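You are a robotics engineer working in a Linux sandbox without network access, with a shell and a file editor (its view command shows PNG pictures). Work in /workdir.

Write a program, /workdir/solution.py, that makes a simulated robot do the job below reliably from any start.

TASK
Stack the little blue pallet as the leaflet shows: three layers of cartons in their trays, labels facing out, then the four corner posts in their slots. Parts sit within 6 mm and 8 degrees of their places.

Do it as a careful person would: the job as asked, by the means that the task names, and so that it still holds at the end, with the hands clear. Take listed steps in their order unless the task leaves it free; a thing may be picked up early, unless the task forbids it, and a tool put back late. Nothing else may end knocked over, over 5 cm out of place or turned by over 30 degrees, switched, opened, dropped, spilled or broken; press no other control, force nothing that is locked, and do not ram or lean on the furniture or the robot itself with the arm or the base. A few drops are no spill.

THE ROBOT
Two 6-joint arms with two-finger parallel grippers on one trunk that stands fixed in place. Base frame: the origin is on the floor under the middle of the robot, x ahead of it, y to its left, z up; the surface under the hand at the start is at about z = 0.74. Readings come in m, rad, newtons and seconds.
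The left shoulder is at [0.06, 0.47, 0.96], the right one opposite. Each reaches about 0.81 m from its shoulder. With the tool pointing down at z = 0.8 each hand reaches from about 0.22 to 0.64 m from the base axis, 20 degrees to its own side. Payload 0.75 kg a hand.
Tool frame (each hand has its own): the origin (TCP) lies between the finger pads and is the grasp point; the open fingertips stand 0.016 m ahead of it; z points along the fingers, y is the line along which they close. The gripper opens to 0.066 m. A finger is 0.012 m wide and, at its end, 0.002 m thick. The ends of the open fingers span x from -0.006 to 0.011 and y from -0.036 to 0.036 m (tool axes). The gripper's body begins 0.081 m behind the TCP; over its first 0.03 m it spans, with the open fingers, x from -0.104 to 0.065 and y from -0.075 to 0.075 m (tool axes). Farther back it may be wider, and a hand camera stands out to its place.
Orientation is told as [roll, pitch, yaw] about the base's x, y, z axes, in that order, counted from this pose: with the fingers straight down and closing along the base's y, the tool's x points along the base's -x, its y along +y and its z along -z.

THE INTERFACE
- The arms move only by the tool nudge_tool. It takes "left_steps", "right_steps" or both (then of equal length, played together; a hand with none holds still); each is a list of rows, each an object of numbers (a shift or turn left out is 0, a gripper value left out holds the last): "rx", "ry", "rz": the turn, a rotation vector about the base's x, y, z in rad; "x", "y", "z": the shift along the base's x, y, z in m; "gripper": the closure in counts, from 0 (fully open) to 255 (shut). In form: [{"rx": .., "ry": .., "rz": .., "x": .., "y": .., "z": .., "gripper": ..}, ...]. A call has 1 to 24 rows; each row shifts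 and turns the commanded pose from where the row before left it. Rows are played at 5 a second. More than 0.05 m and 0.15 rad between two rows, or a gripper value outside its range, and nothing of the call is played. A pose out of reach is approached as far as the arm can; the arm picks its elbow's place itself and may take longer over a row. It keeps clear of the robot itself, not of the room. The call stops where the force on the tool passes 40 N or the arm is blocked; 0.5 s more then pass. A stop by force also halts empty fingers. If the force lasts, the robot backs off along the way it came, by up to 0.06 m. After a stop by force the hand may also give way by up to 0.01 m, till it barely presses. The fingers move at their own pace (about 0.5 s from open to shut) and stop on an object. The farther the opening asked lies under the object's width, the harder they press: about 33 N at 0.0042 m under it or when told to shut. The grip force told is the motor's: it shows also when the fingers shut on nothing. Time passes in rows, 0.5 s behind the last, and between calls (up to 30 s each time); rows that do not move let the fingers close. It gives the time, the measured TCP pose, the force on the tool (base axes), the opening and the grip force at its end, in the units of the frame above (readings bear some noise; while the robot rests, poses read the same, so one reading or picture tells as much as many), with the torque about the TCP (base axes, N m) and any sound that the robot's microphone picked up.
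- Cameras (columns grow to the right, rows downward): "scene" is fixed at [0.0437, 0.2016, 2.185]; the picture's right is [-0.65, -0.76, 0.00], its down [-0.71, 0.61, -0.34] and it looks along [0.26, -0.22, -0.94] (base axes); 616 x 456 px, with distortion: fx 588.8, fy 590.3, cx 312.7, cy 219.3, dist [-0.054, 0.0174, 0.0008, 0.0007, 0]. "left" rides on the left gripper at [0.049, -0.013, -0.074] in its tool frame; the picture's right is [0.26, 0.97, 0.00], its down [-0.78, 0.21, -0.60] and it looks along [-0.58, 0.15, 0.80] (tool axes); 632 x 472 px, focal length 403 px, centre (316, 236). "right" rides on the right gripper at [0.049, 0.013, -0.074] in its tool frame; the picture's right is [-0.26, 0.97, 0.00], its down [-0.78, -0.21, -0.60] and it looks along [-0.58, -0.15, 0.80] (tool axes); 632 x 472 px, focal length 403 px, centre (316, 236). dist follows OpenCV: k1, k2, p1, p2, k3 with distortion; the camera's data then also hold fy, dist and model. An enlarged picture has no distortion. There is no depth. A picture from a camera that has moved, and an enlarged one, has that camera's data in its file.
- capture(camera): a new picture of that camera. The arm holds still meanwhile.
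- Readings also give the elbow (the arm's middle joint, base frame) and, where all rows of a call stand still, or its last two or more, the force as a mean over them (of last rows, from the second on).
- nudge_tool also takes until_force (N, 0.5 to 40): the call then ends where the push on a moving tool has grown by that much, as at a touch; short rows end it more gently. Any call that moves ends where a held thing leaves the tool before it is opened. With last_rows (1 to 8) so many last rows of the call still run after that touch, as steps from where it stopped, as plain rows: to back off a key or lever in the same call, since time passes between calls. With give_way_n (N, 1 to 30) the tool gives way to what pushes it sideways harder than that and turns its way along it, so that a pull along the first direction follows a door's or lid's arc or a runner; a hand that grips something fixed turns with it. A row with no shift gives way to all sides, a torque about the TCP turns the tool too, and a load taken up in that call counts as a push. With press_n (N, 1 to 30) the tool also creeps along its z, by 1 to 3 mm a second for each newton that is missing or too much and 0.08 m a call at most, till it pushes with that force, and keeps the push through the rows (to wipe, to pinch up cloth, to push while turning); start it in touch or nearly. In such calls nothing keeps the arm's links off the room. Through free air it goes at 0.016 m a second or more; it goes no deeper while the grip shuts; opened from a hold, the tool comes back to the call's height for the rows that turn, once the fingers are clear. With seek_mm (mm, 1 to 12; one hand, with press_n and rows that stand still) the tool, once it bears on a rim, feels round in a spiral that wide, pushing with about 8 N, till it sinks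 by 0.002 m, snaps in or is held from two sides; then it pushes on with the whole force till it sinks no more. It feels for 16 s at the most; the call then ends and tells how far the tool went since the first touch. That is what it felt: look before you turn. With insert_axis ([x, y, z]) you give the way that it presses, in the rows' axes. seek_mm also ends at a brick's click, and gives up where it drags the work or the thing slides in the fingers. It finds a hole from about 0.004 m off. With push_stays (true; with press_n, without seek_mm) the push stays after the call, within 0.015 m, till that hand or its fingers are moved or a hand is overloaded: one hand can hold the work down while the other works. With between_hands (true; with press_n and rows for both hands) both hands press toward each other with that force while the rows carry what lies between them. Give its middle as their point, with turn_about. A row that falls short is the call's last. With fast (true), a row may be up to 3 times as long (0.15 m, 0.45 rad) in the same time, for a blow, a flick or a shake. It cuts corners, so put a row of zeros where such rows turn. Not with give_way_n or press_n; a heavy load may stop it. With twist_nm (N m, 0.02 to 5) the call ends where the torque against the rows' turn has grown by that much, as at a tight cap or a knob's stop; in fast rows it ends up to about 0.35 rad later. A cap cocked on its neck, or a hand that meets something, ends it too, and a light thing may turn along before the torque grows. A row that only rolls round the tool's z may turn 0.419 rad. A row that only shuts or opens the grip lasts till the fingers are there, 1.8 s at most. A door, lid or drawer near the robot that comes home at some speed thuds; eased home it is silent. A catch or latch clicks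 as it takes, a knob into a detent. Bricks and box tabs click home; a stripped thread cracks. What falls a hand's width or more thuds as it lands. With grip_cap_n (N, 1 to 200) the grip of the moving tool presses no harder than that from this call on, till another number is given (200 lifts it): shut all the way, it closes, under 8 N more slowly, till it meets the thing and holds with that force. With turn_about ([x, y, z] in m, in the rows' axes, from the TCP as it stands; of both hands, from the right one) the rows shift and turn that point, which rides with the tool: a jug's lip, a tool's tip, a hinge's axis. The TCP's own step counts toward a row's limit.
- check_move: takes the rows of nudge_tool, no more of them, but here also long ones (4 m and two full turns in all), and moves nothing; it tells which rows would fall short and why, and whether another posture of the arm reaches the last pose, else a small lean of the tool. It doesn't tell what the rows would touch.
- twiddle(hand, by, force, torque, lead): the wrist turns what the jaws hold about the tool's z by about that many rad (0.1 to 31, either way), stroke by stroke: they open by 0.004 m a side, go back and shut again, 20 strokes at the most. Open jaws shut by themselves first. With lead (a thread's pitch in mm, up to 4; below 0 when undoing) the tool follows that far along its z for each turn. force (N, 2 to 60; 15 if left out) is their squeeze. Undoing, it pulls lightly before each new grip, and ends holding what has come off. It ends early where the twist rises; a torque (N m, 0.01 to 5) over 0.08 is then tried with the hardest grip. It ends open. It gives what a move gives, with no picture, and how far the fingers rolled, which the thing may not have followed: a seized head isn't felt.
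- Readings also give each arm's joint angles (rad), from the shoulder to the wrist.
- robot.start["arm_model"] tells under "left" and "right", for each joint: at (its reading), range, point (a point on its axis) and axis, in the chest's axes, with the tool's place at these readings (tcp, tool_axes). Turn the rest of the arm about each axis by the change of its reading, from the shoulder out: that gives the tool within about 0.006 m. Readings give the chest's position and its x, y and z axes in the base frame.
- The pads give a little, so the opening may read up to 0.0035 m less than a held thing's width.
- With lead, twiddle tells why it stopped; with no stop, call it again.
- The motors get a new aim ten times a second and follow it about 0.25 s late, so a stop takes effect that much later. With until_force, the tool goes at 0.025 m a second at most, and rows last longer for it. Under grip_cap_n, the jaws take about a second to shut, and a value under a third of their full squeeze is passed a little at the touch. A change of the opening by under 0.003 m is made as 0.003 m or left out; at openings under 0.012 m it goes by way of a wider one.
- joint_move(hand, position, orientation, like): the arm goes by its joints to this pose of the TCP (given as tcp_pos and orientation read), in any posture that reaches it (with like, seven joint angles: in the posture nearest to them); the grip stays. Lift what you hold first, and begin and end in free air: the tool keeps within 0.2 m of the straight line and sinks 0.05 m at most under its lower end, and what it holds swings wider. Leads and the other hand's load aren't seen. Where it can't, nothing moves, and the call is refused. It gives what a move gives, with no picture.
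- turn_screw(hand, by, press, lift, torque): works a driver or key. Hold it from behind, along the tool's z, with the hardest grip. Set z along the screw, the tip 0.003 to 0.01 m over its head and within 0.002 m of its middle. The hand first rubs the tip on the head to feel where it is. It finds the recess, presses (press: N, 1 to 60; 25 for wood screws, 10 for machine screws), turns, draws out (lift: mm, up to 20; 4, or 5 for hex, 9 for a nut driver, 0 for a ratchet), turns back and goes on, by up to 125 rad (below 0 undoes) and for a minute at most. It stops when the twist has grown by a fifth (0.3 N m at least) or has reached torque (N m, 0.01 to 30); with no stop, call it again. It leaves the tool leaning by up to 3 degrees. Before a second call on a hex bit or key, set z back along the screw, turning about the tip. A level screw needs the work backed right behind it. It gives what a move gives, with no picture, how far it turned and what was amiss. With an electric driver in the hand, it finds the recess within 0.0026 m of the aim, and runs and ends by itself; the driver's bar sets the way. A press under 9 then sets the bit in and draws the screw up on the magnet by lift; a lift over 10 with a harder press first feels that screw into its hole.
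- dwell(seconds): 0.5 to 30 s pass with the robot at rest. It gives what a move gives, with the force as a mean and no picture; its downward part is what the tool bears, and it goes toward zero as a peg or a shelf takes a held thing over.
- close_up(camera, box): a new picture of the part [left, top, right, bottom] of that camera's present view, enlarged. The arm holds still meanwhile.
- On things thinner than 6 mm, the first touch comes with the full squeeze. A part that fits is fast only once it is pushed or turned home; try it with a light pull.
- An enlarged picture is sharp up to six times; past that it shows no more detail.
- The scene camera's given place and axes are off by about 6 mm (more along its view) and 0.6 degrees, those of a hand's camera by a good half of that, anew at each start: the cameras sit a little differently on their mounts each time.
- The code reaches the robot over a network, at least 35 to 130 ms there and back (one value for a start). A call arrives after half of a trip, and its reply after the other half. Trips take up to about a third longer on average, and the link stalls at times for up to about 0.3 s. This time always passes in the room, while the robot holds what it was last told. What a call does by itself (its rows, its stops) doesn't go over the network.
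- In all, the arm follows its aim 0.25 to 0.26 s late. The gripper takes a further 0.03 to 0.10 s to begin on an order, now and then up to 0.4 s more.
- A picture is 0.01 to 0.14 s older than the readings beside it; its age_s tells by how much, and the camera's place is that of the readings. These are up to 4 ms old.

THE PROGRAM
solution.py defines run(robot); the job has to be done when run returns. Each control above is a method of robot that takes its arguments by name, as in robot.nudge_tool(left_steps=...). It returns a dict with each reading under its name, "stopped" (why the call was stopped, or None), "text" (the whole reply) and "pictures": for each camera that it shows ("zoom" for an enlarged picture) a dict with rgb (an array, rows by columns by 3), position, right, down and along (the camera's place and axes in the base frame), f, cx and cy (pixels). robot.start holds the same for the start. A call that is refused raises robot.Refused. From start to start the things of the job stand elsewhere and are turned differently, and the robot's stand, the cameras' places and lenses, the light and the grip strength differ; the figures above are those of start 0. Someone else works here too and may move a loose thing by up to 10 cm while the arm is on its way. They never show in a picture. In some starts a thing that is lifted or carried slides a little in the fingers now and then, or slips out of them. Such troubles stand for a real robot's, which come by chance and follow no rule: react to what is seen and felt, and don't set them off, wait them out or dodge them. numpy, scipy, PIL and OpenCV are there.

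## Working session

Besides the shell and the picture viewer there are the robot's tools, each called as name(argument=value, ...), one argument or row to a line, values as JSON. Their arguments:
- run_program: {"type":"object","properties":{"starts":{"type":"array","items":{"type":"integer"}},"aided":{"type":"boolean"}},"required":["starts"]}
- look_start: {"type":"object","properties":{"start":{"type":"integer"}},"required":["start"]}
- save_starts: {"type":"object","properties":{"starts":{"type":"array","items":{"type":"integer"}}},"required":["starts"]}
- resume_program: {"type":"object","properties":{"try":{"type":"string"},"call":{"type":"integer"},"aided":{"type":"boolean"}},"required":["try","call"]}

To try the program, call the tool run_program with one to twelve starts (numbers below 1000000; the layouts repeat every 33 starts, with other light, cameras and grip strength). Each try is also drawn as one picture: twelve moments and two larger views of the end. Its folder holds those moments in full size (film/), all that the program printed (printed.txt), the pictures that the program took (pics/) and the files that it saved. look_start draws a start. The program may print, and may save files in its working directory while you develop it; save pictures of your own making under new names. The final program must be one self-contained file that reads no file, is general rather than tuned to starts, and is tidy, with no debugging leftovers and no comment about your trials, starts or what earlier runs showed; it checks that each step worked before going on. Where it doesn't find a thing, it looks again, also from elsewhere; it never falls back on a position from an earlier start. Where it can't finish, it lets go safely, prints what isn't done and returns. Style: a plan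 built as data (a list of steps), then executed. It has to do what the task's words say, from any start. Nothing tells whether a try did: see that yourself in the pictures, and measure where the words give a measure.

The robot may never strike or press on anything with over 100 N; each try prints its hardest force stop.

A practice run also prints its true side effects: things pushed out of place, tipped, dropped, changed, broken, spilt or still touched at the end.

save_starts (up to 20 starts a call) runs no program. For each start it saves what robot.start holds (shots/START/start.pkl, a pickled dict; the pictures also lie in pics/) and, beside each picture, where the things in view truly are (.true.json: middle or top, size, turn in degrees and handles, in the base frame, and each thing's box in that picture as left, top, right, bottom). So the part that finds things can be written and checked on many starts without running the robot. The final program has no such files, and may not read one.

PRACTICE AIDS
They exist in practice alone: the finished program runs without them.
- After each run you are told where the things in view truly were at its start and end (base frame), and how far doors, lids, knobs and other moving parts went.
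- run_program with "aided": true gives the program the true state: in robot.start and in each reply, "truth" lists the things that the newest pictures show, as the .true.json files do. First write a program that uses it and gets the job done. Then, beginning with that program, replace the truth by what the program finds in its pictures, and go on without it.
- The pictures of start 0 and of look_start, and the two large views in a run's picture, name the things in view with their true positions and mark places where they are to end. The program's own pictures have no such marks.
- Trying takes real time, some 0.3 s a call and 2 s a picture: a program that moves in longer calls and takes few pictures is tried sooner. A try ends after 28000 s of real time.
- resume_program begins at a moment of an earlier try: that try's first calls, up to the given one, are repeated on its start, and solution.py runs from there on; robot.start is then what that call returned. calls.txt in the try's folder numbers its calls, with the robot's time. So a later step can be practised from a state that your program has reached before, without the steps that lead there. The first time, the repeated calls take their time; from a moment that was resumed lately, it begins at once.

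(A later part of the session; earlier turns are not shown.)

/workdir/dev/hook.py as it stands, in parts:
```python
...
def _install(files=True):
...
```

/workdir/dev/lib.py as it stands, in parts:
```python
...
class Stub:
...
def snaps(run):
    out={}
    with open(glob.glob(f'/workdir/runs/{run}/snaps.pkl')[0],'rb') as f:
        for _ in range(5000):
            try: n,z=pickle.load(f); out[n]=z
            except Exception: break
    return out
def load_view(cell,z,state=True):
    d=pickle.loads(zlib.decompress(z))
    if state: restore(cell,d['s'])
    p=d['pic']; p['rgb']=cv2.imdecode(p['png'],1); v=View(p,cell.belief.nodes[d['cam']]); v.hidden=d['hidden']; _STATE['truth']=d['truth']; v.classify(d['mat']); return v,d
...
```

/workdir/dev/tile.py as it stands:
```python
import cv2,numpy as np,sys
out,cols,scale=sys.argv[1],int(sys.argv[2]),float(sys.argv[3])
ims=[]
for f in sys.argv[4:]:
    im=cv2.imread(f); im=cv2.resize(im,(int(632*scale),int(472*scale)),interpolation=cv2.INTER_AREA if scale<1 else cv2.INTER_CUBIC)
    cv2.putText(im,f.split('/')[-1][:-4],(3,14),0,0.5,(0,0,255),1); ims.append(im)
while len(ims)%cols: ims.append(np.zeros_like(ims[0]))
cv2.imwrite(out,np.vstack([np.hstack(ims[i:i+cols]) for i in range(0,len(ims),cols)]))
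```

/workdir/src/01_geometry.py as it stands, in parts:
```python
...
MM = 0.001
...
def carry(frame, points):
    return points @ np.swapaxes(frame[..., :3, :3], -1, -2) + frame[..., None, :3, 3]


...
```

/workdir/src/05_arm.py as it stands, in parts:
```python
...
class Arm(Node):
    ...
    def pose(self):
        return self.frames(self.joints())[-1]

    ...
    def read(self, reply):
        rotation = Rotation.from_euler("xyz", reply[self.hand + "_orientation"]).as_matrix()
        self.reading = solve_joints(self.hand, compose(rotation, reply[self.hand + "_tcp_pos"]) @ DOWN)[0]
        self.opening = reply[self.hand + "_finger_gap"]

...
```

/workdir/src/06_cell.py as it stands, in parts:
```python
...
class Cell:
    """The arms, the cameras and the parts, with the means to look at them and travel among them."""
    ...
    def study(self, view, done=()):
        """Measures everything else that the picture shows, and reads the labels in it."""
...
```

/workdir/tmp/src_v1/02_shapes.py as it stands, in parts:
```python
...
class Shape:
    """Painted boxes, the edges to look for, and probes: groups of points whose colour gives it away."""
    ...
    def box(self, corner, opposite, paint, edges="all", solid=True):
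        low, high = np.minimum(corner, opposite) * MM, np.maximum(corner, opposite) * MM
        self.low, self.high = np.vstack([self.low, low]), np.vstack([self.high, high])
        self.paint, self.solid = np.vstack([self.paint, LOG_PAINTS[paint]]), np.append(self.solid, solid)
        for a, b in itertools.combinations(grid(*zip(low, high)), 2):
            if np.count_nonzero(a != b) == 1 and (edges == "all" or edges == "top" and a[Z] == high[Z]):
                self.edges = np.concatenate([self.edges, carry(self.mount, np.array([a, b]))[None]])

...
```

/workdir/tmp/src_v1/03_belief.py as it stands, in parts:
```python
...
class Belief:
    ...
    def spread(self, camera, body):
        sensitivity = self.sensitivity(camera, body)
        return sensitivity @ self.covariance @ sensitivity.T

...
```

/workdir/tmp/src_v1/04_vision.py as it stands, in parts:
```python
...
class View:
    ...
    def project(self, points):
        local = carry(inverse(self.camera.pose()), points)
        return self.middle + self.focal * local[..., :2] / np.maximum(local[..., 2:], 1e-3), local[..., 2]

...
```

run_program(
  starts=[7,12,5,9],
)

```text
start 7: the program ran to its end; ended at 273 s after 165 calls; force stops 0; side effects: none; picture: runs/015_start7/film.png
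truly, at the start (base frame, m): model pallet middle [0.51, -0.022, 0.755], turned -99.0 degrees; layer tray middle [0.571, 0.208, 0.747], turned -88.0 degrees; small carton middle [0.502, -0.46, 0.76], turned 92.0 degrees; small carton middle [0.342, 0.004, 0.76], turned -53.0 degrees; small carton middle [0.466, 0.41, 0.76], turned -80.0 degrees; small carton middle [0.37, 0.398, 0.76], turned 98.0 degrees; layer tray middle [0.595, -0.209, 0.747], turned -86.0 degrees; small carton middle [0.46, -0.315, 0.76], turned 49.0 degrees; small carton middle [0.386, -0.527, 0.76], turned -151.0 degrees; small carton middle [0.352, -0.384, 0.76], turned 135.0 degrees; small carton middle [0.356, -0.249, 0.76], turned -74.0 degrees; layer tray middle [0.65, 0.408, 0.747], turned 23.0 degrees; small carton middle [0.43, 0.246, 0.76], turned -101.0 degrees; small carton middle [0.337, 0.218, 0.76], turned 43.0 degrees; small carton middle [0.42, 0.137, 0.76], turned -90.0 degrees; small carton middle [0.304, 0.112, 0.76], turned -3.0 degrees
truly, at the end (base frame, m): model pallet middle [0.388, -0.096, 0.755], turned -89.0 degrees; layer tray middle [0.571, 0.208, 0.747], turned -88.0 degrees; small carton middle [0.502, -0.46, 0.76], turned 92.0 degrees; small carton middle [0.551, -0.557, 0.76], turned -150.0 degrees; small carton middle [0.466, 0.41, 0.76], turned -80.0 degrees; small carton middle [0.37, 0.398, 0.76], turned 98.0 degrees; layer tray middle [0.595, -0.209, 0.747], turned -86.0 degrees; small carton middle [0.46, -0.315, 0.76], turned 49.0 degrees; small carton middle [0.386, -0.527, 0.76], turned -151.0 degrees; small carton middle [0.352, -0.384, 0.76], turned 135.0 degrees; small carton middle [0.356, -0.249, 0.76], turned -74.0 degrees; layer tray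 middle [0.65, 0.408, 0.747], turned 23.0 degrees; small carton middle [0.43, 0.246, 0.76], turned -101.0 degrees; small carton middle [0.337, 0.218, 0.76], turned 43.0 degrees; small carton middle [0.42, 0.137, 0.76], turned -90.0 degrees; small carton middle [0.304, 0.112, 0.76], turned -3.0 degrees
real 327 s, cpu 30 s, 46 pictures

start 12: the program ran to its end; ended at 347 s after 199 calls; force stops 0; side effects: none; picture: runs/015_start12/film.png
truly, at the start (base frame, m): model pallet middle [0.577, -0.054, 0.755], turned 96.0 degrees; layer tray middle [0.644, 0.159, 0.747], turned 1.0 degrees; small carton middle [0.481, -0.579, 0.76], turned 36.0 degrees; small carton middle [0.38, -0.14, 0.76], turned 47.0 degrees; small carton middle [0.453, 0.419, 0.76], turned -6.0 degrees; small carton middle [0.388, 0.326, 0.76], turned 101.0 degrees; layer tray middle [0.587, -0.259, 0.747], turned -77.0 degrees; small carton middle [0.471, -0.472, 0.76], turned -101.0 degrees; small carton middle [0.377, -0.462, 0.76], turned 10.0 degrees; small carton middle [0.443, -0.351, 0.76], turned -86.0 degrees; small carton middle [0.359, -0.276, 0.76], turned -90.0 degrees; layer tray middle [0.736, 0.367, 0.747], turned 18.0 degrees; small carton middle [0.471, 0.148, 0.76], turned 28.0 degrees; small carton middle [0.336, 0.213, 0.76], turned 118.0 degrees; small carton middle [0.421, -0.031, 0.76], turned 16.0 degrees; small carton middle [0.363, 0.079, 0.76], turned 131.0 degrees
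truly, at the end (base frame, m): model pallet middle [0.372, -0.119, 0.755], turned 112.0 degrees; layer tray middle [0.644, 0.159, 0.747], turned 1.0 degrees; small carton middle [0.481, -0.579, 0.76], turned 36.0 degrees; small carton middle [0.353, -0.583, 0.76], turned -120.0 degrees; small carton middle [0.453, 0.419, 0.76], turned -6.0 degrees; small carton middle [0.388, 0.326, 0.76], turned 101.0 degrees; layer tray middle [0.587, -0.259, 0.747], turned -77.0 degrees; small carton middle [0.471, -0.472, 0.76], turned -101.0 degrees; small carton middle [0.377, -0.462, 0.76], turned 10.0 degrees; small carton middle [0.443, -0.351, 0.76], turned -86.0 degrees; small carton middle [0.359, -0.276, 0.76], turned -90.0 degrees; layer tray middle [0.736, 0.367, 0.747], turned 18.0 degrees; small carton middle [0.471, 0.148, 0.76], turned 28.0 degrees; small carton middle [0.336, 0.213, 0.76], turned 118.0 degrees; small carton middle [0.604, -0.559, 0.76], turned 90.0 degrees; small carton middle [0.363, 0.079, 0.76], turned 131.0 degrees
real 415 s, cpu 41 s, 54 pictures

start 5: the program ran to its end; ended at 76 s after 32 calls; force stops 0; side effects: none; picture: runs/015_start5/film.png
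truly, at the start (base frame, m): model pallet middle [0.561, -0.009, 0.755], turned -89.0 degrees; layer tray middle [0.624, 0.205, 0.747], turned 104.0 degrees; small carton middle [0.379, -0.307, 0.76], turned -176.0 degrees; small carton middle [0.362, 0.015, 0.76], turned -18.0 degrees; small carton middle [0.444, 0.451, 0.76], turned -116.0 degrees; small carton middle [0.341, 0.425, 0.76], turned 89.0 degrees; layer tray middle [0.578, -0.222, 0.747], turned -19.0 degrees; small carton middle [0.426, -0.548, 0.76], turned 19.0 degrees; small carton middle [0.49, -0.386, 0.76], turned 23.0 degrees; small carton middle [0.395, -0.109, 0.76], turned -52.0 degrees; small carton middle [0.39, -0.216, 0.76], turned -158.0 degrees; layer tray middle [0.677, 0.454, 0.747], turned 132.0 degrees; small carton middle [0.41, 0.222, 0.76], turned 1.0 degrees; small carton middle [0.489, 0.333, 0.76], turned 103.0 degrees; small carton middle [0.486, 0.138, 0.76], turned -83.0 degrees; small carton middle [0.392, 0.124, 0.76], turned -107.0 degrees
truly, at the end (base frame, m): model pallet middle [0.561, -0.009, 0.755], turned -89.0 degrees; layer tray middle [0.624, 0.205, 0.747], turned 104.0 degrees; small carton middle [0.379, -0.307, 0.76], turned -176.0 degrees; small carton middle [0.362, 0.015, 0.76], turned -18.0 degrees; small carton middle [0.444, 0.451, 0.76], turned -116.0 degrees; small carton middle [0.341, 0.425, 0.76], turned 89.0 degrees; layer tray middle [0.578, -0.222, 0.747], turned -19.0 degrees; small carton middle [0.426, -0.548, 0.76], turned 19.0 degrees; small carton middle [0.49, -0.386, 0.76], turned 23.0 degrees; small carton middle [0.395, -0.109, 0.76], turned -52.0 degrees; small carton middle [0.447, -0.177, 0.76], turned -158.0 degrees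; layer tray middle [0.677, 0.454, 0.747], turned 132.0 degrees; small carton middle [0.41, 0.222, 0.76], turned 1.0 degrees; small carton middle [0.489, 0.333, 0.76], turned 103.0 degrees; small carton middle [0.486, 0.138, 0.76], turned -83.0 degrees; small carton middle [0.392, 0.124, 0.76], turned -107.0 degrees
Traceback (most recent call last):
  File "solution.py", line 1559, in devrun
    try: body(_Robot(robot))
         ~~~~^^^^^^^^^^^^^^^
  File "solution.py", line 1592, in body
    cell,P,H=prepare(robot); keep(cell); arm=P.builder; pal=cell.pallet; left=cell.arms['left']
             ~~~~~~~^^^^^^^
  File "solution.py", line 1581, in prepare
    H.pick(m.arm,m.body,m.grasp); H.set_down(m.arm,m.target)
    ~~~~~~^^^^^^^^^^^^^^^^^^^^^^
  File "solution.py", line 1351, in pick
    raise Setback(f"the {body.kind} is not where it was")
<run_path>.Setback: the yellow is not where it was

real 90 s, cpu 21 s, 15 pictures

start 9: the program ran to its end; ended at 348 s after 202 calls; force stops 0; side effects: none; picture: runs/015_start9/film.png
truly, at the start (base frame, m): model pallet middle [0.567, -0.092, 0.755], turned -177.0 degrees; layer tray middle [0.624, 0.137, 0.747], turned -76.0 degrees; small carton middle [0.426, -0.023, 0.76], turned 77.0 degrees; small carton middle [0.404, -0.159, 0.76], turned 112.0 degrees; small carton middle [0.478, 0.369, 0.76], turned -96.0 degrees; small carton middle [0.355, 0.334, 0.76], turned 75.0 degrees; layer tray middle [0.588, -0.306, 0.747], turned -75.0 degrees; small carton middle [0.652, -0.498, 0.76], turned 152.0 degrees; small carton middle [0.38, -0.473, 0.76], turned -120.0 degrees; small carton middle [0.457, -0.345, 0.76], turned 98.0 degrees; small carton middle [0.365, -0.365, 0.76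], turned 173.0 degrees; layer tray middle [0.625, 0.374, 0.747], turned -93.0 degrees; small carton middle [0.434, 0.193, 0.76], turned -103.0 degrees; small carton middle [0.341, 0.217, 0.76], turned -171.0 degrees; small carton middle [0.332, 0.103, 0.76], turned 76.0 degrees; small carton middle [0.464, 0.078, 0.76], turned 6.0 degrees
truly, at the end (base frame, m): model pallet middle [0.405, -0.155, 0.755], turned -170.0 degrees; layer tray middle [0.624, 0.137, 0.747], turned -76.0 degrees; small carton middle [0.326, -0.003, 0.76], turned 180.0 degrees; small carton middle [0.347, -0.578, 0.76], turned 149.0 degrees; small carton middle [0.478, 0.369, 0.76], turned -96.0 degrees; small carton middle [0.355, 0.334, 0.76], turned 75.0 degrees; layer tray middle [0.588, -0.306, 0.747], turned -75.0 degrees; small carton middle [0.652, -0.498, 0.76], turned 152.0 degrees; small carton middle [0.38, -0.473, 0.76], turned -120.0 degrees; small carton middle [0.457, -0.345, 0.76], turned 98.0 degrees; small carton middle [0.365, -0.365, 0.76], turned 173.0 degrees; layer tray middle [0.625, 0.374, 0.747], turned -93.0 degrees; small carton middle [0.434, 0.193, 0.76], turned -103.0 degrees; small carton middle [0.341, 0.217, 0.76], turned -171.0 degrees; small carton middle [0.332, 0.103, 0.76], turned 76.0 degrees; small carton middle [0.464, 0.078, 0.76], turned 6.0 degrees
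real 416 s, cpu 51 s, 61 pictures
```

```bash
cd /workdir; ls -l --time-style=full-iso runs/015_start*/log.txt | cut -c30-; for s in 7 12 9; do echo == $s; grep -v -E '^ *[0-9.]+ c[0-9]+     |VIEW' runs/015_start$s/log.txt | sed -n '1,/pallet0 /p' | cut -c1-110 | sed 's/  */ /g' | head -70; done
```

```text
8 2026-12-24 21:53:37.959973802 +0000 runs/015_start12/log.txt
2 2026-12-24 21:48:16.447958432 +0000 runs/015_start5/log.txt
1 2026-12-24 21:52:17.367969949 +0000 runs/015_start7/log.txt
2 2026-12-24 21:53:38.871973846 +0000 runs/015_start9/log.txt
== 7
 69.7 c30 way [ 0.39 -0.02] [ 0.39 -0.1 ]
 69.7 c30 MOVE right brown17 1.2514866004846723 [ 0.56 -0.55]
 124.0 c54 dragged [ 0.4 -0.02 0.76] 85.36491967957596
 136.5 c61 dragged [ 0.39 -0.09 0.75] 92.13372273875223
 136.5 c61 KEEP
 136.5 c61 MOVE post18 1.5907810513048954
 145.8 c66 gap 0.0018
 145.8 c66 KEEP
 149.1 c68 err [ 3.71 5.52 3.64 -0.25 -0. 1.6 ]
 164.2 c76 err [3.73 4.45 4.51 0.07 0.23 0.52]
 165.7 c77 touch 2 [ 4.23 3.2 2.12 -0.04 0.08 -0.09] [-1.1, -2.8, -0.7]
 167.1 c78 touch 0 [ 6.02 6.08 2.41 0.35 -0.2 0. ] [1.0, 1.4, -0.7]
 168.6 c79 touch -2 [ 5.91 5.36 3.49 0.46 -0.31 0.03] [-6.9, -10.3, -3.4]
 170.2 c80 touch -4 [ 6.77 7.37 1.69 0.59 -0.7 -0.01] [5.9, 9.7, 7.6]
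 171.9 c81 touch -6 [ 6.96 7.01 1.85 0.58 -0.6 0.22] [3.5, 5.0, 5.7]
 171.9 c83 err [ 6.11 5.73 2.09 0.1 -0.29 0.33]
 175.9 c87 aim [0.16 1.5 0.5 0.38 0.03 0.07]
 178.5 c90 aim [ 0.21 0.31 5.87 0.25 0.09 -0.17]
 180.6 c92 poke [ 1.07 2.07 0.05 0.35 -0.27 0.05] [6.6, 9.1, 4.9]
 180.6 c93 on deck [ 0.79 1. 0.23 -0.01 -0.18 0.11]
 184.4 c97 aim [ 0.13 0.07 2.61 0.15 -0. -0.01]
 186.4 c98 poke [ 0.73 1.31 2.21 0.36 -0.16 -0.24] [-7.4, -9.8, -2.2]
 186.4 c99 on deck [ 0.73 1.06 1.77 0.3 -0.18 -0.22]
 190.2 c103 aim [ 1.24 2.29 2.66 0.26 -0.11 0.17]
 192.8 c106 aim [-0.35 0.23 2.22 0.06 0.01 0.13]
 194.7 c107 poke [ 0.41 2.73 1.77 0.32 -0.44 0.27] [0.9, 2.0, 3.7]
 194.7 c108 on deck [-1.08 -0.14 1.54 -0.49 -0.03 0.31]
 198.5 c112 aim [ 0.58 1.05 2.79 0.54 -0.08 -0.34]
 201.1 c115 aim [ 0.39 -0.42 5.28 0.15 0.02 -0.07]
 203.4 c116 poke [-0.23 -0.4 -4.8 -0.19 0.08 0.07] [-0.4, -0.5, -0.5]
 204.9 c117 down -12 [ -0.41 1.32 -13.24 0.21 0.05 -0.07] [6.0, 7.3, 1.4]
 206.5 c118 down -22 [ -0.34 0.38 -19.87 -0. 0. -0.2 ] [-5.5, -7.5, -2.0]
 208.0 c119 down -27 [ 0.96 2.36 -20.39 0.39 -0.23 0.13] [0.6, 3.1, 4.7]
 209.8 c120 down -32 [ 3.08 3.58 -20.26 0.63 -0.85 0.35] [-0.3, 1.0, 7.4]
 212.7 c123 release True [ 0.48 0.12 -24.66 -0.12 0.1 -0.14]
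 212.7 c123 KEEP
 212.7 c123 MOVE post20 0.026951787996341868
 221.6 c128 gap 0.0018
 221.6 c128 KEEP
 226.0 c130 err [0.26 3.96 8.46 0.09 0.26 0.59]
 228.7 c133 aim [ 0.77 -2.06 2.87 -0.31 -0.02 0.2 ]
 231.3 c136 aim [ 0.18 -0.29 2.5 0.06 -0.05 -0.15]
 233.2 c138 poke [-0.03 -0.37 -3.86 -0.15 0.02 0.05] [2.9, 3.8, 1.9]
 234.8 c139 down -12 [ -0.8 0.73 -13. 0.13 0.09 0.04] [0.4, 2.1, -0.5]
 236.3 c140 down -22 [ -0.8 0.84 -21.27 -0.04 0.19 0.14] [0.8, 2.1, 0.6]
 237.9 c141 down -27 [ 2.66 -0.94 -21.54 -0.31 -0.44 0.01] [-1.2, 0.5, 4.3]
 239.7 c142 down -32 [ 4.41 -3.2 -21.64 -0.64 -0.91 0.11] [2.7, 5.2, 10.6]
 242.3 c145 release True [ 0.04 -0.9 -24.57 0.02 -0.13 -0.41]
 242.3 c145 KEEP
 242.3 c145 MOVE post19 0.08057683888045261
 251.4 c150 gap 0.0018
 251.4 c150 KEEP
 258.5 c153 err [ 4.85 2.85 4.74 -0.24 -0.55 0.74]
 261.2 c156 aim [ 0.52 0. 2.77 0.13 -0.37 0.52]
 263.1 c158 poke [ 0.74 -1.32 -5.11 -0.11 -0.15 0.03] [-3.8, -2.0, -2.5]
 264.7 c159 down -12 [ 0.86 -1.99 -12.34 -0.11 -0.04 0.13] [-5.0, -3.3, -1.9]
 266.4 c160 down -22 [ 1.08 -1.51 -21.51 -0.11 -0.21 0.12] [-1.7, -2.0, -1.9]
 268.0 c161 down -27 [ -0.9 0.78 -22.83 0.28 0.09 0.01] [-4.5, -2.9, -0.2]
 269.8 c162 down -32 [ -2.67 3.07 -23.13 0.68 0.38 0.12] [-1.6, 0.0, 5.5]
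 272.4 c165 release True [ -2.24 0.49 -24.89 -0.1 0.26 -0.21]
 272.4 c165 KEEP
 272.4 c165 pallet0 [390.34 -93.25 755.19] 92.0 
== 12
 61.3 c29 way [ 0.37 -0.12] [ 0.37 -0.12]
 61.3 c29 MOVE right brown12 0.9387224399833061 [ 0.36 -0.58]
 96.3 c42 MOVE right brown14 1.2081927794116636 [ 0.61 -0.55]
 158.9 c66 dragged [ 0.39 -0.1 0.76] 110.49391432064982
 172.4 c73 dragged [ 0.37 -0.11 0.76] 112.52370055799719
 172.4 c73 KEEP
 172.4 c73 MOVE post19 0.35348240024123984
 189.1 c82 gap 0.0018
 189.1 c82 KEEP
 199.2 c85 err [ 4.04 4.13 7.42 -0.85 -0.16 0.68]
 213.8 c93 err [ 3.99 3.29 2.99 -0.21 0.1 0.06]
 215.5 c94 touch 2 [ 5.64 4.88 2.56 0.03 -0.26 0.09] [4.8, 7.9, 1.7]
 216.7 c95 touch 0 [ 5.76 4.87 0.32 0.13 -0.39 0.09] [1.8, 1.3, -0.2]
 217.8 c96 touch -2 [ 3.32 2.96 0.21 -0.18 0.05 -0.06] [-2.1, -2.1, -0.3]
 219.4 c97 touch -4 [ 6.77 5.52 0.21 0.23 -0.57 0.09] [0.7, 0.6, 1.5]
 221.1 c98 touch -6 [ 7.89 5.29 0.32 0.21 -0.85 -0.03] [-1.7, -2.2, 2.6]
 221.1 c100 err [ 4.77 4.24 0.34 -0.13 0.29 -0.25]
 225.1 c104 aim [-1.44 1.24 2.95 0.43 0.34 0.08]
 228.0 c107 aim [ 0.51 -0.36 2.72 -0.14 -0.3 0.15]
 230.8 c110 aim [ 0.26 0.48 4.14 -0.15 -0.19 0.12]
 232.8 c112 poke [ 4.32 2.78 0.61 0.41 -0.69 0.05] [5.8, 8.9, 6.5]
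 232.8 c113 on deck [ 1.9 1.88 0.18 0.07 0.14 -0.08]
 236.8 c117 aim [ 0.32 0.1 2.26 0.23 0. -0.43]
 238.7 c118 poke [ 2.74 2.04 -0.21 0.25 -0.54 -0.03] [0.4, 1.8, 1.0]
 238.7 c119 on deck [ 1.96 1.08 -0.13 -0.05 -0.27 0.21]
 242.7 c123 aim [ 1.22 1.87 4.1 0.32 -0.18 0.06]
 245.4 c126 aim [ 0.78 0.47 1.99 0.14 -0.07 -0.04]
 248.1 c129 aim [-1.09 -0.79 2.91 -0.05 0.31 0.1 ]
 250.1 c130 poke [ 0.18 0.41 -3.43 0.05 -0.07 0.01] [1.0, 0.4, -0.2]
 251.7 c131 down -12 [ 0.76 0.45 -12.57 -0.06 -0.01 0.08] [3.3, 2.5, -0.6]
 253.5 c132 down -22 [ 0.97 0.51 -21.59 0.04 -0.18 -0.05] [0.5, 0.7, 0.0]
 255.1 c133 down -27 [ 4.24 1.36 -21.64 0.29 -0.72 0.09] [1.2, 2.2, 3.1]
 257.0 c134 down -32 [ 6.39 2.61 -21.41 0.48 -1.19 -0.11] [2.7, 4.8, 8.4]
 260.2 c137 release True [ 3.19 0.99 -24.83 -0.03 -0.51 0. ]
 260.2 c137 KEEP
 260.2 c137 MOVE post20 0.026951787996341868
 273.3 c143 gap 0.0018
 273.3 c143 KEEP
 278.1 c145 err [ 5.23 0.71 10.08 -0.59 -1.26 -0.05]
 280.8 c148 aim [ 1.09 -0.98 2.85 -0.22 -0.27 -0.15]
 283.7 c151 aim [-0.78 0.52 3.48 0.09 0.38 -0.54]
 286.6 c154 aim [-0.7 0.78 4.07 0.2 0.27 -0.47]
 288.6 c156 poke [-1.22 3.57 3.28 0.77 0.07 -0.08] [3.4, 2.2, 5.5]
 288.6 c157 on deck [-1.21 0.61 3.63 -0.21 0.01 0.14]
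 292.5 c161 aim [ 0.7 4.04 5.46 1.22 -0.18 0.35]
 295.3 c164 aim [ 1.04 0.44 5.1 0.25 -0.2 -0.42]
 298.0 c167 aim [ 0.37 1.85 5.31 0.26 0.04 -0.15]
 300.1 c168 poke [ 0.63 -1.49 -7.29 -0.26 -0.12 -0.23] [0.0, -0.5, -2.6]
 301.7 c169 down -12 [ 1.01 -2.28 -15.21 -0.37 -0.07 -0.26] [-2.6, -2.2, -2.9]
 303.4 c170 down -22 [ -0.51 3.28 -17.02 0.51 0.23 -0.05] [4.6, 4.2, 6.5]
 305.1 c171 down -27 [ -1.79 4.7 -17.23 1.14 0.2 -0.07] [-2.5, -1.2, 8.9]
 306.9 c172 down -32 [ -2.79 7.03 -17.23 1.61 0.47 -0.2 ] [-1.8, -1.0, 12.9]
 309.9 c175 release True [ -3.96 1.83 -25.01 0.44 -0.07 0.86]
 309.9 c175 KEEP
 309.9 c175 MOVE post18 2.965727298200423
 320.1 c181 gap 0.0018
 320.1 c181 KEEP
 330.1 c184 err [ 1.38 7.16 7.38 0.28 0.23 -0.45]
 332.8 c187 aim [-0.27 -0.79 3.08 -0.02 -0.11 -0.06]
 335.5 c190 aim [-0.22 -0.16 3.34 -0.02 -0.04 0.21]
 337.6 c192 poke [ 0.99 0.57 -3.85 -0.05 -0.12 0.24] [1.6, 1.9, 0.1]
 339.2 c193 down -12 [ 0.66 -0.1 -12.35 -0.05 0.01 0.1 ] [0.0, 1.4, -1.1]
 341.0 c194 down -22 [ 1.05 -1.75 -19.28 -0.04 -0.42 -0.31] [0.1, -1.6, 4.2]
 342.6 c195 down -27 [ 4.2 -3.56 -18.91 -0.48 -0.73 -0.33] [0.5, -0.6, 8.3]
 344.4 c196 down -32 [ 7.15 -5.47 -18.83 -0.87 -1.21 -0.67] [-3.3, -2.8, 12.4]
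 347.2 c199 release True [ 3.48 -2.02 -24.89 -0.61 -0.69 -0.2 ]
 347.2 c199 KEEP
 347.2 c199 pallet0 [ 372.54 -114.06 755.02] 112.4 
== 9
 90.8 c36 way [ 0.41 -0.16] [ 0.41 -0.16]
 90.8 c36 MOVE right brown10 0.8996943057906669 [ 0.36 -0.58]
 124.8 c50 MOVE right brown11 1.4209109294188154 [ 0.33 -0. ]
 165.4 c69 dragged [ 0.42 -0.15 0.76] 10.599797200695008
 177.7 c76 dragged [ 0.41 -0.16 0.76] 10.652213363378046
 177.7 c76 KEEP
 177.7 c76 MOVE post18 0.35348240024123984
 187.6 c81 gap 0.0018
 187.6 c81 KEEP
 191.2 c83 err [ 1.28 4.28 9.47 -0.23 0.07 0.56]
 206.9 c91 err [ 5.67 3.05 3.86 -0.01 -0.15 -0.14]
 208.5 c92 touch 2 [ 5.12 3.21 1.9 0.03 -0.07 0.12] [-0.2, 0.1, -0.6]
 209.8 c93 touch 0 [ 5.5 3.65 1.95 0.15 -0.3 0.17] [1.4, 1.4, 2.0]
 211.4 c94 touch -2 [ 5.98 4.5 2.22 0.14 -0.41 0.28] [0.3, 0.3, 2.9]
 213.0 c95 touch -4 [ 6.84 3.5 2.45 0.38 -0.59 -0. ] [-5.7, -6.5, -0.6]
 214.7 c96 touch -6 [ 8.17 5.28 2.32 0.34 -1. 0.02] [-3.8, -3.4, 2.1]
 214.7 c98 err [ 4.79 3.59 1.89 -0.29 0.12 0.45]
 216.5 c100 aim [ 0.31 1.56 3.31 0.53 -0. -0.08]
 219.3 c103 aim [ 0.89 1. 1.97 0.21 -0.13 0.32]
 222.2 c106 aim [0.25 0.79 1.08 0.03 0. 0.3 ]
 224.4 c108 poke [ 1.14 2.07 0.84 0.28 -0.4 0. ] [0.7, 0.6, 1.3]
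 224.4 c109 on deck [ 0.09 0.52 0.45 -0.18 -0.15 0.18]
 228.5 c113 aim [ 1.19 0.17 2.37 0.45 -0.03 -0.26]
 231.3 c116 aim [ 0.67 0.41 2.12 0.13 0.03 -0.11]
 234.2 c119 aim [-0.93 0.87 3.62 0.14 0.08 0.14]
 236.2 c120 poke [ 1.24 2.26 0.58 0.29 -0.19 0.19] [3.0, 4.1, 4.1]
 236.2 c121 on deck [ 0.13 0.89 0.31 -0.21 0.14 0.52]
 240.2 c125 aim [-1.22 0.17 1.91 0.18 0.27 -0.29]
 243.1 c128 aim [ 0.33 1.08 3.18 0.14 -0.13 0.03]
 246.0 c131 aim [ 0.73 1.33 3.29 0.27 -0.1 0.09]
 248.0 c132 poke [-0.71 -1.25 -5.33 -0.13 0.12 0.16] [-0.7, -2.3, -1.8]
 249.7 c133 down -12 [ -0.55 -1.02 -13.32 -0.14 0.12 -0.28] [3.2, 3.5, 0.6]
 251.3 c134 down -22 [ -0.27 1.28 -20.38 0.14 0.01 0.02] [5.6, 6.9, 5.2]
 252.9 c135 down -27 [ 2.63 2.81 -20.21 0.43 -0.56 0.05] [3.0, 3.5, 5.7]
 254.8 c136 down -32 [ 5.55 2.71 -20.08 0.59 -1.19 0.14] [3.5, 4.0, 9.5]
 257.8 c139 release True [ 2.3 0.76 -24.68 0.04 -0.51 0.3 ]
 257.8 c139 KEEP
 257.8 c139 MOVE post19 0.026951787996341868
 273.4 c145 gap 0.0018
 273.4 c145 KEEP
 281.4 c148 err [ 5.73 4.35 10.17 -0.11 -0.86 -0.43]
 284.2 c151 aim [ 0.56 0.3 3.05 0.01 0.03 -0.14]
 285.8 c153 aim [-0.3 0.25 4.03 0.15 0.02 -0.01]
 287.9 c155 poke [ 0.17 -1.27 -7.59 -0.29 -0.19 -0.01] [7.4, 4.5, 0.0]
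 289.5 c156 down -12 [ -0.4 0.22 -11.5 0.04 0.03 0.11] [5.8, 1.2, 1.3]
 291.4 c157 down -22 [ -0.71 2.3 -16.72 0.62 0.23 -0.1 ] [3.1, 2.6, 5.7]
 293.3 c158 down -27 [ -1.62 4. -17.15 1.02 0.35 -0.03] [-0.6, 1.0, 8.2]
 295.2 c159 down -32 [ -3.4 8.01 -17.14 1.7 0.64 -0.02] [0.3, 0.4, 11.9]
 298.4 c162 release True [ -1.77 0. -24.41 -0.39 0.21 0.47]
 298.4 c162 KEEP
 298.4 c162 MOVE post20 0.026951787996341868
 308.5 c167 gap 0.0018
 308.5 c167 KEEP
 312.3 c169 err [-0.84 8.21 2.9 0.53 0.61 0.5 ]
 315.1 c172 aim [-0.41 1.43 2.6 0.1 0.04 0.2 ]
 317.9 c175 aim [ 0.1 0.06 3.44 -0.05 0.04 0.22]
 320.0 c177 poke [ 2.07 -1.46 0.54 -0.33 -0.38 0.02] [3.2, 2.1, 6.7]
 320.0 c178 on deck [ 2.81 -0.01 0.04 0.11 -0.68 0.03]
 324.1 c182 aim [ 0.5 -2.78 2.55 -0.57 -0.01 0.16]
 326.9 c185 aim [ 0.4 -1.94 4.05 -0.23 0.06 -0.12]
 329.7 c188 aim [ 1.07 0.38 2.09 0.01 -0.17 -0.05]
 331.7 c189 poke [ 0.28 -1.9 -1.28 -0.32 -0.25 -0.21] [0.0, -1.2, 0.2]
 331.7 c190 on deck [ 0.69 -1.35 -1.48 -0.18 -0.41 -0.12]
 335.7 c194 aim [-0.25 0.11 3.06 0.01 0.31 -0.05]
 337.7 c195 poke [-1.01 0.23 -5.35 0.16 -0.05 0.02] [-0.3, -0.4, -3.0]
 339.3 c196 down -12 [ -0.63 -0.6 -13.03 -0.01 0.02 -0.25] [3.2, 3.7, 0.2]
 341.0 c197 down -22 [ -0.12 -0.69 -21.9 -0.1 0.01 0.07] [3.5, 4.0, 3.5]
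 342.6 c198 down -27 [ 1.62 -2.87 -21.68 -0.5 -0.38 0.16] [3.3, 2.9, 7.0]
 344.6 c199 down -32 [ 4.09 -4.4 -21.93 -0.91 -0.79 0.08] [-3.1, -2.1, 8.2]
 347.4 c202 release True [ 1.16 -1.74 -24.58 -0.57 -0.39 -0.13]
```

```bash
cd /workdir && grep -n -A4 'cam left' runs/015_start7/log.txt | tail -8 | cut -c1-130; grep -B3 -m1 'release' runs/015_start7/log.txt | cut -c1-130; grep 'cam left' runs/015_start9/log.txt runs/015_start12/log.txt| tail -12 | cut -c1-80; n=$(grep 'cam left' runs/015_start7/log.txt | tail -1 | awk '{printf "%03d",$4}'); python dev/tile.py tmp/t.png 2 1 runs/015_start7/touch.png runs/015_start7/aim1.png; python - <<EOF
import cv2,numpy as np
a=cv2.imread('/workdir/tmp/t.png'); b=cv2.imread('/workdir/runs/015_start7/v$n.jpg'); c=cv2.imread('/workdir/runs/015_start7/v%03d.jpg'%($((10#$n))+1))
r=np.hstack([cv2.resize(x,(632,472),interpolation=cv2.INTER_AREA) for x in (b,c)])
cv2.imwrite('/workdir/tmp/t.png',np.vstack([a[:472,:1264],r]))
EOF
```

```text
95-  39.8 c18     brown13   ok sh 0.96 su 0.71 L 203 chi  0.6 [-0.14 -0.06  0.15  0.01 -0.03 -0.02]
96-  39.8 c18     brown12   ok sh 1.00 su 1.00 L 125 chi  0.4 [ 0.05 -0.1   0.13  0.01  0.03  0.05]
--
191: 154.1 c70 VIEW 24 cam left
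192- 154.1 c70     pallet0   ok sh 0.79 su 0.53 L 1405 chi  1.2 [ 0.12 -0.66  0.12 -0.01  0.17  0.05]
193- 154.1 c70     leaflet1  ok sh 1.00 su 1.00 L 362 chi  3.4 [-0.08 -0.35  0.83 -0.23 -0.12 -0.07]
194- 154.1 c70     tray4     ok sh 0.98 su 0.93 L 888 chi  0.3 [ 0.1   0.1  -0.06 -0.07  0.03  0.02]
195- 154.1 c70     yellow8   ok sh 1.00 su 1.00 L 588 chi  0.3 [ 0.04  0.04 -0.07 -0.02 -0.1  -0.02]
 212.7 c123     brown13   ok sh 0.96 su 0.82 L 423 chi  0.9 [-0.15  0.23  0.09  0.   -0.01 -0.01]
 212.7 c123     brown12   ok sh 0.99 su 0.93 L 348 chi  0.1 [ 0.06 -0.01  0.   -0.04 -0.01  0.01]
 212.7 c123     tray3     ok sh 1.00 su 1.00 L 237 chi  0.0 [ 0.01  0.03  0.03 -0.01 -0.01 -0.01]
 212.7 c123 release True [  0.48   0.12 -24.66  -0.12   0.1   -0.14]
runs/015_start9/log.txt:  45.5 c17 VIEW 9 cam left
runs/015_start9/log.txt:  48.6 c19 VIEW 10 cam left
runs/015_start9/log.txt:  52.9 c21 VIEW 11 cam left
runs/015_start9/log.txt:  56.4 c23 VIEW 12 cam left
runs/015_start9/log.txt:  60.0 c25 VIEW 13 cam left
runs/015_start9/log.txt: 196.5 c85 VIEW 31 cam left
runs/015_start12/log.txt:  23.4 c10 VIEW 5 cam left
runs/015_start12/log.txt:  26.1 c12 VIEW 6 cam left
runs/015_start12/log.txt:  29.1 c14 VIEW 7 cam left
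runs/015_start12/log.txt:  31.9 c16 VIEW 8 cam left
runs/015_start12/log.txt:  35.8 c18 VIEW 9 cam left
runs/015_start12/log.txt: 204.0 c87 VIEW 27 cam left
```

View /workdir/tmp/t.png

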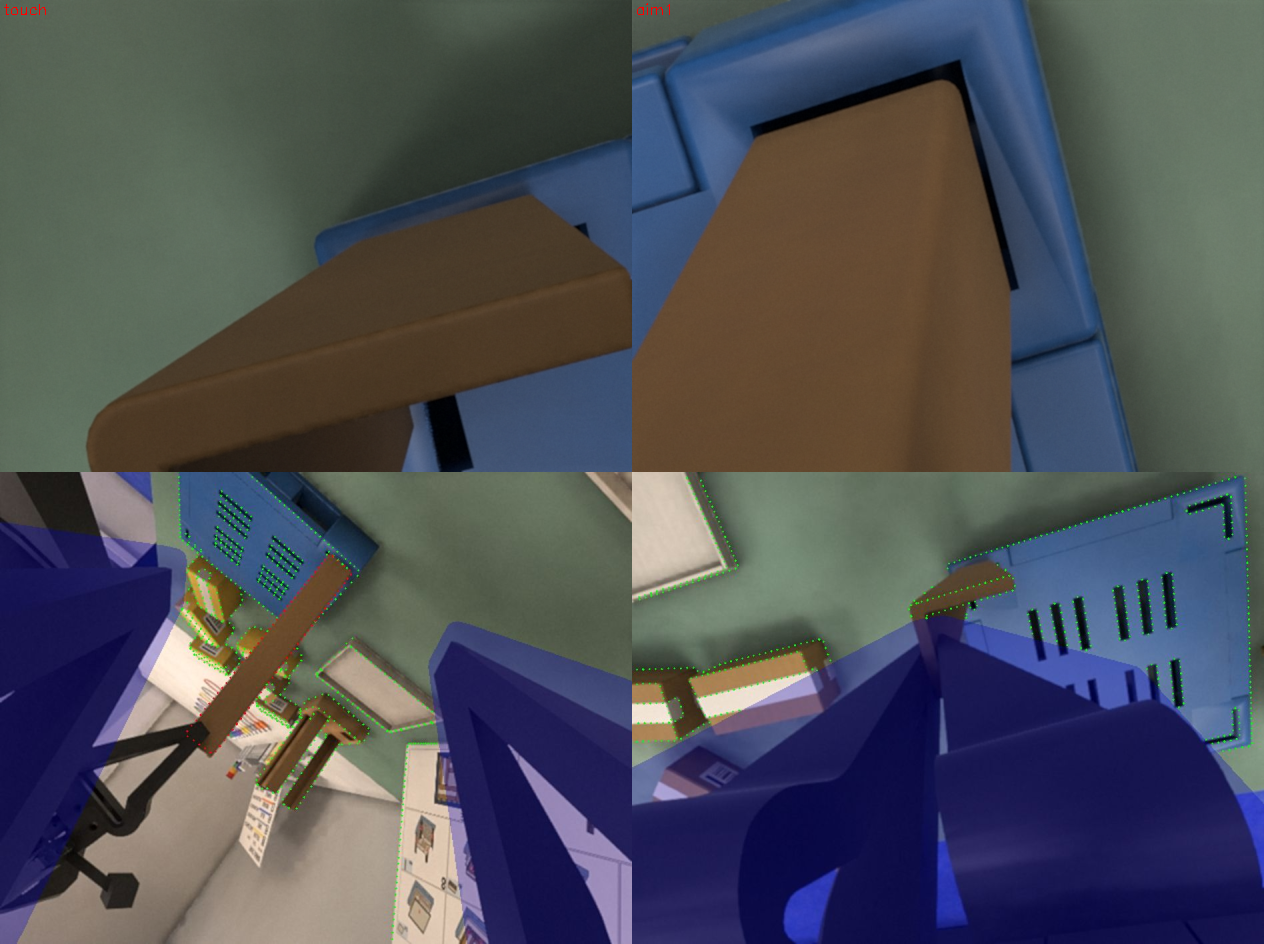

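```bash
cd /workdir && cat > dev/pd.py <<'EOF'
exec(open('/workdir/dev/lib.py').read())
_install(False); log=lambda *a:None
def pshape(L,w=22,t=3):
    s=Shape(1); s.box((-w,-t,0),(0,0,L),'wood'); s.box((-t,-w,0),(0,0,L),'wood'); return s
ims=[]
for run,st,n in (('015_start7',7,24),('015_start9',9,31),('015_start12',12,27)):
    S=snaps(run); cell=Cell(Stub(st)); v,d=load_view(cell,S[n]); cell.study(v)
    post=cell.arms['right'].held
    for b in [post]+[b for b in cell.bodies if b.kind=='post' and b is not post][:1]:
      for z in (0,170):
        p=v.project(carry(b.pose(),np.array([[-8,-8,z]])*MM))[0][0]
        if not (30<p[0]<600 and 30<p[1]<440): ims.append(np.zeros((300,300,3),np.uint8)); continue
        x0,y0=int(p[0])-25,int(p[1])-25; im=cv2.resize(v.rgb[y0:y0+50,x0:x0+50,::-1],None,fx=6,fy=6,interpolation=cv2.INTER_CUBIC)
        for dz,col in((0,(0,255,0)),(4,(0,0,255)),(-4,(255,255,0))):
            for q in v.project(carry(b.pose(),np.array([[-22,0,z+dz],[-11,0,z+dz],[0,0,z+dz],[0,-11,z+dz],[0,-22,z+dz]])*MM))[0]:
                cv2.circle(im,(int((q[0]-x0+.5)*6),int((q[1]-y0+.5)*6)),2,col,-1)
        ims.append(im)
    print(run,post.pose()[:3,3]*1000, np.sqrt(np.diag(cell.belief.spread(v.camera,post)))[:3]*1000)
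cv2.imwrite('tmp/t.png',np.vstack([np.hstack(ims[i:i+4]) for i in range(0,12,4)]))
EOF
OMP_NUM_THREADS=1 python dev/pd.py; grep -h -E 'post' runs/015_start7/log.txt | sed -n '1,60p' | cut -c8-110 | sed 's/  */ /g' | awk 'NR%2==0' | head -30
```

```text
015_start7 [466.95  -8.63 773.52] [0.77 0.71 0.83]
015_start9 [471.45 -64.29 779.34] [0.48 0.55 0.84]
015_start12 [415.94  -9.9  777.37] [0.35 0.55 0.83]
c6 post18 ok sh 0.92 su 0.58 L 538 chi 0.7 [ 0.41 -0.37 0.08 -0.09 0.76 -0.34]
c7 post20 ok sh 0.87 su 0.61 L 579 chi 2.6 [-1.41 -1.07 0.01 -0.34 -0.69 -0.93]
c7 post21 ok sh 1.00 su 1.00 L 390 chi 0.5 [ 0.04 0.27 0.13 -0.69 0.02 -0.39]
c27 post20 ok sh 0.67 su 0.21 L 297 chi 4.2 [ 0.95 -0.12 1.41 0.15 0.18 -0.14]
c27 post19 ok sh 0.92 su 0.67 L 422 chi 7.3 [-1.02 -0.99 1.49 -0.5 0.16 2.27]
c61 MOVE post18 1.5907810513048954
c63 post21 ok sh 0.92 su 0.63 L 364 chi 1.1 [-0.08 0.42 0.15 0.25 0.13 0.21]
c70 post19 ok sh 0.71 su 0.50 L 214 chi 2.4 [-0.21 0.42 0.32 -0.12 -0.02 0.13]
c70 post21 ok sh 1.00 su 1.00 L 338 chi 0.2 [-0.06 0.06 0.14 0.01 0.01 0.06]
c76 post18 ok sh 0.70 su 0.37 L 275 chi 0.2 [-0.34 0.26 0.01 0.1 0.09 0.51]
c87 post18 ok sh 0.76 su 0.47 L 250 chi 0.4 [ 0.23 0.75 -0.05 0.27 -0.08 -0.2 ]
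c93 post18 ok sh 0.76 su 0.48 L 250 chi 0.4 [-0.24 -0.77 0.02 -0.29 0.08 0.11]
c99 post18 ok sh 0.78 su 0.49 L 239 chi 0.0 [ 0.02 0.18 -0.08 0.08 -0.01 0.01]
c106 post18 ok sh 0.75 su 0.48 L 239 chi 0.0 [-0.19 -0.11 0.04 -0. 0.02 0.07]
c112 post18 ok sh 0.73 su 0.47 L 196 chi 2.0 [ 0.2 1.71 -0.18 0.56 -0.01 -0.42]
c123 post18 ok sh 0.93 su 0.61 L 335 chi 10.7 [-2.94 -3.91 0.41 -0.01 0.19 -0.57]
c125 post20 ok sh 0.72 su 0.57 L 264 chi 1.9 [-0.19 0.36 -0.09 0.09 0.13 1.01]
c125 post19 NO sh 0.75 su 0.19 L 213 chi 1.6 [ 0.09 0.47 -0.08 -0.06 -0.07 0.25]
c133 post20 ok sh 0.91 su 0.65 L 343 chi 0.2 [-0.35 -0.26 -0.16 -0.09 0.09 0.28]
c145 post20 ok sh 0.95 su 0.61 L 328 chi 11.9 [-4.39 2.48 0.56 0.06 -0.3 -0.5 ]
c147 post19 ok sh 0.56 su 0.24 L 609 chi 3.4 [ 0.21 -0.09 -0.01 -0.21 0.02 -1.38]
c153 post19 ok sh 0.91 su 0.35 L 558 chi 1.7 [ 0.22 -0.65 -2.01 -0.18 -0.38 0.65]
c156 post19 ok sh 0.93 su 0.37 L 559 chi 0.4 [ 0.43 -0.01 -0.58 -0.02 -0.25 0.44]
c165 post19 ok sh 0.85 su 0.38 L 559 chi 5.0 [ 0.6 -2.86 0.13 -0.17 0.47 -0.33]
c165 post18 [453.61 -25.72 830.67] 1.9 
c165 post20 [323.2 -31.05 830.87] 91.8 
```

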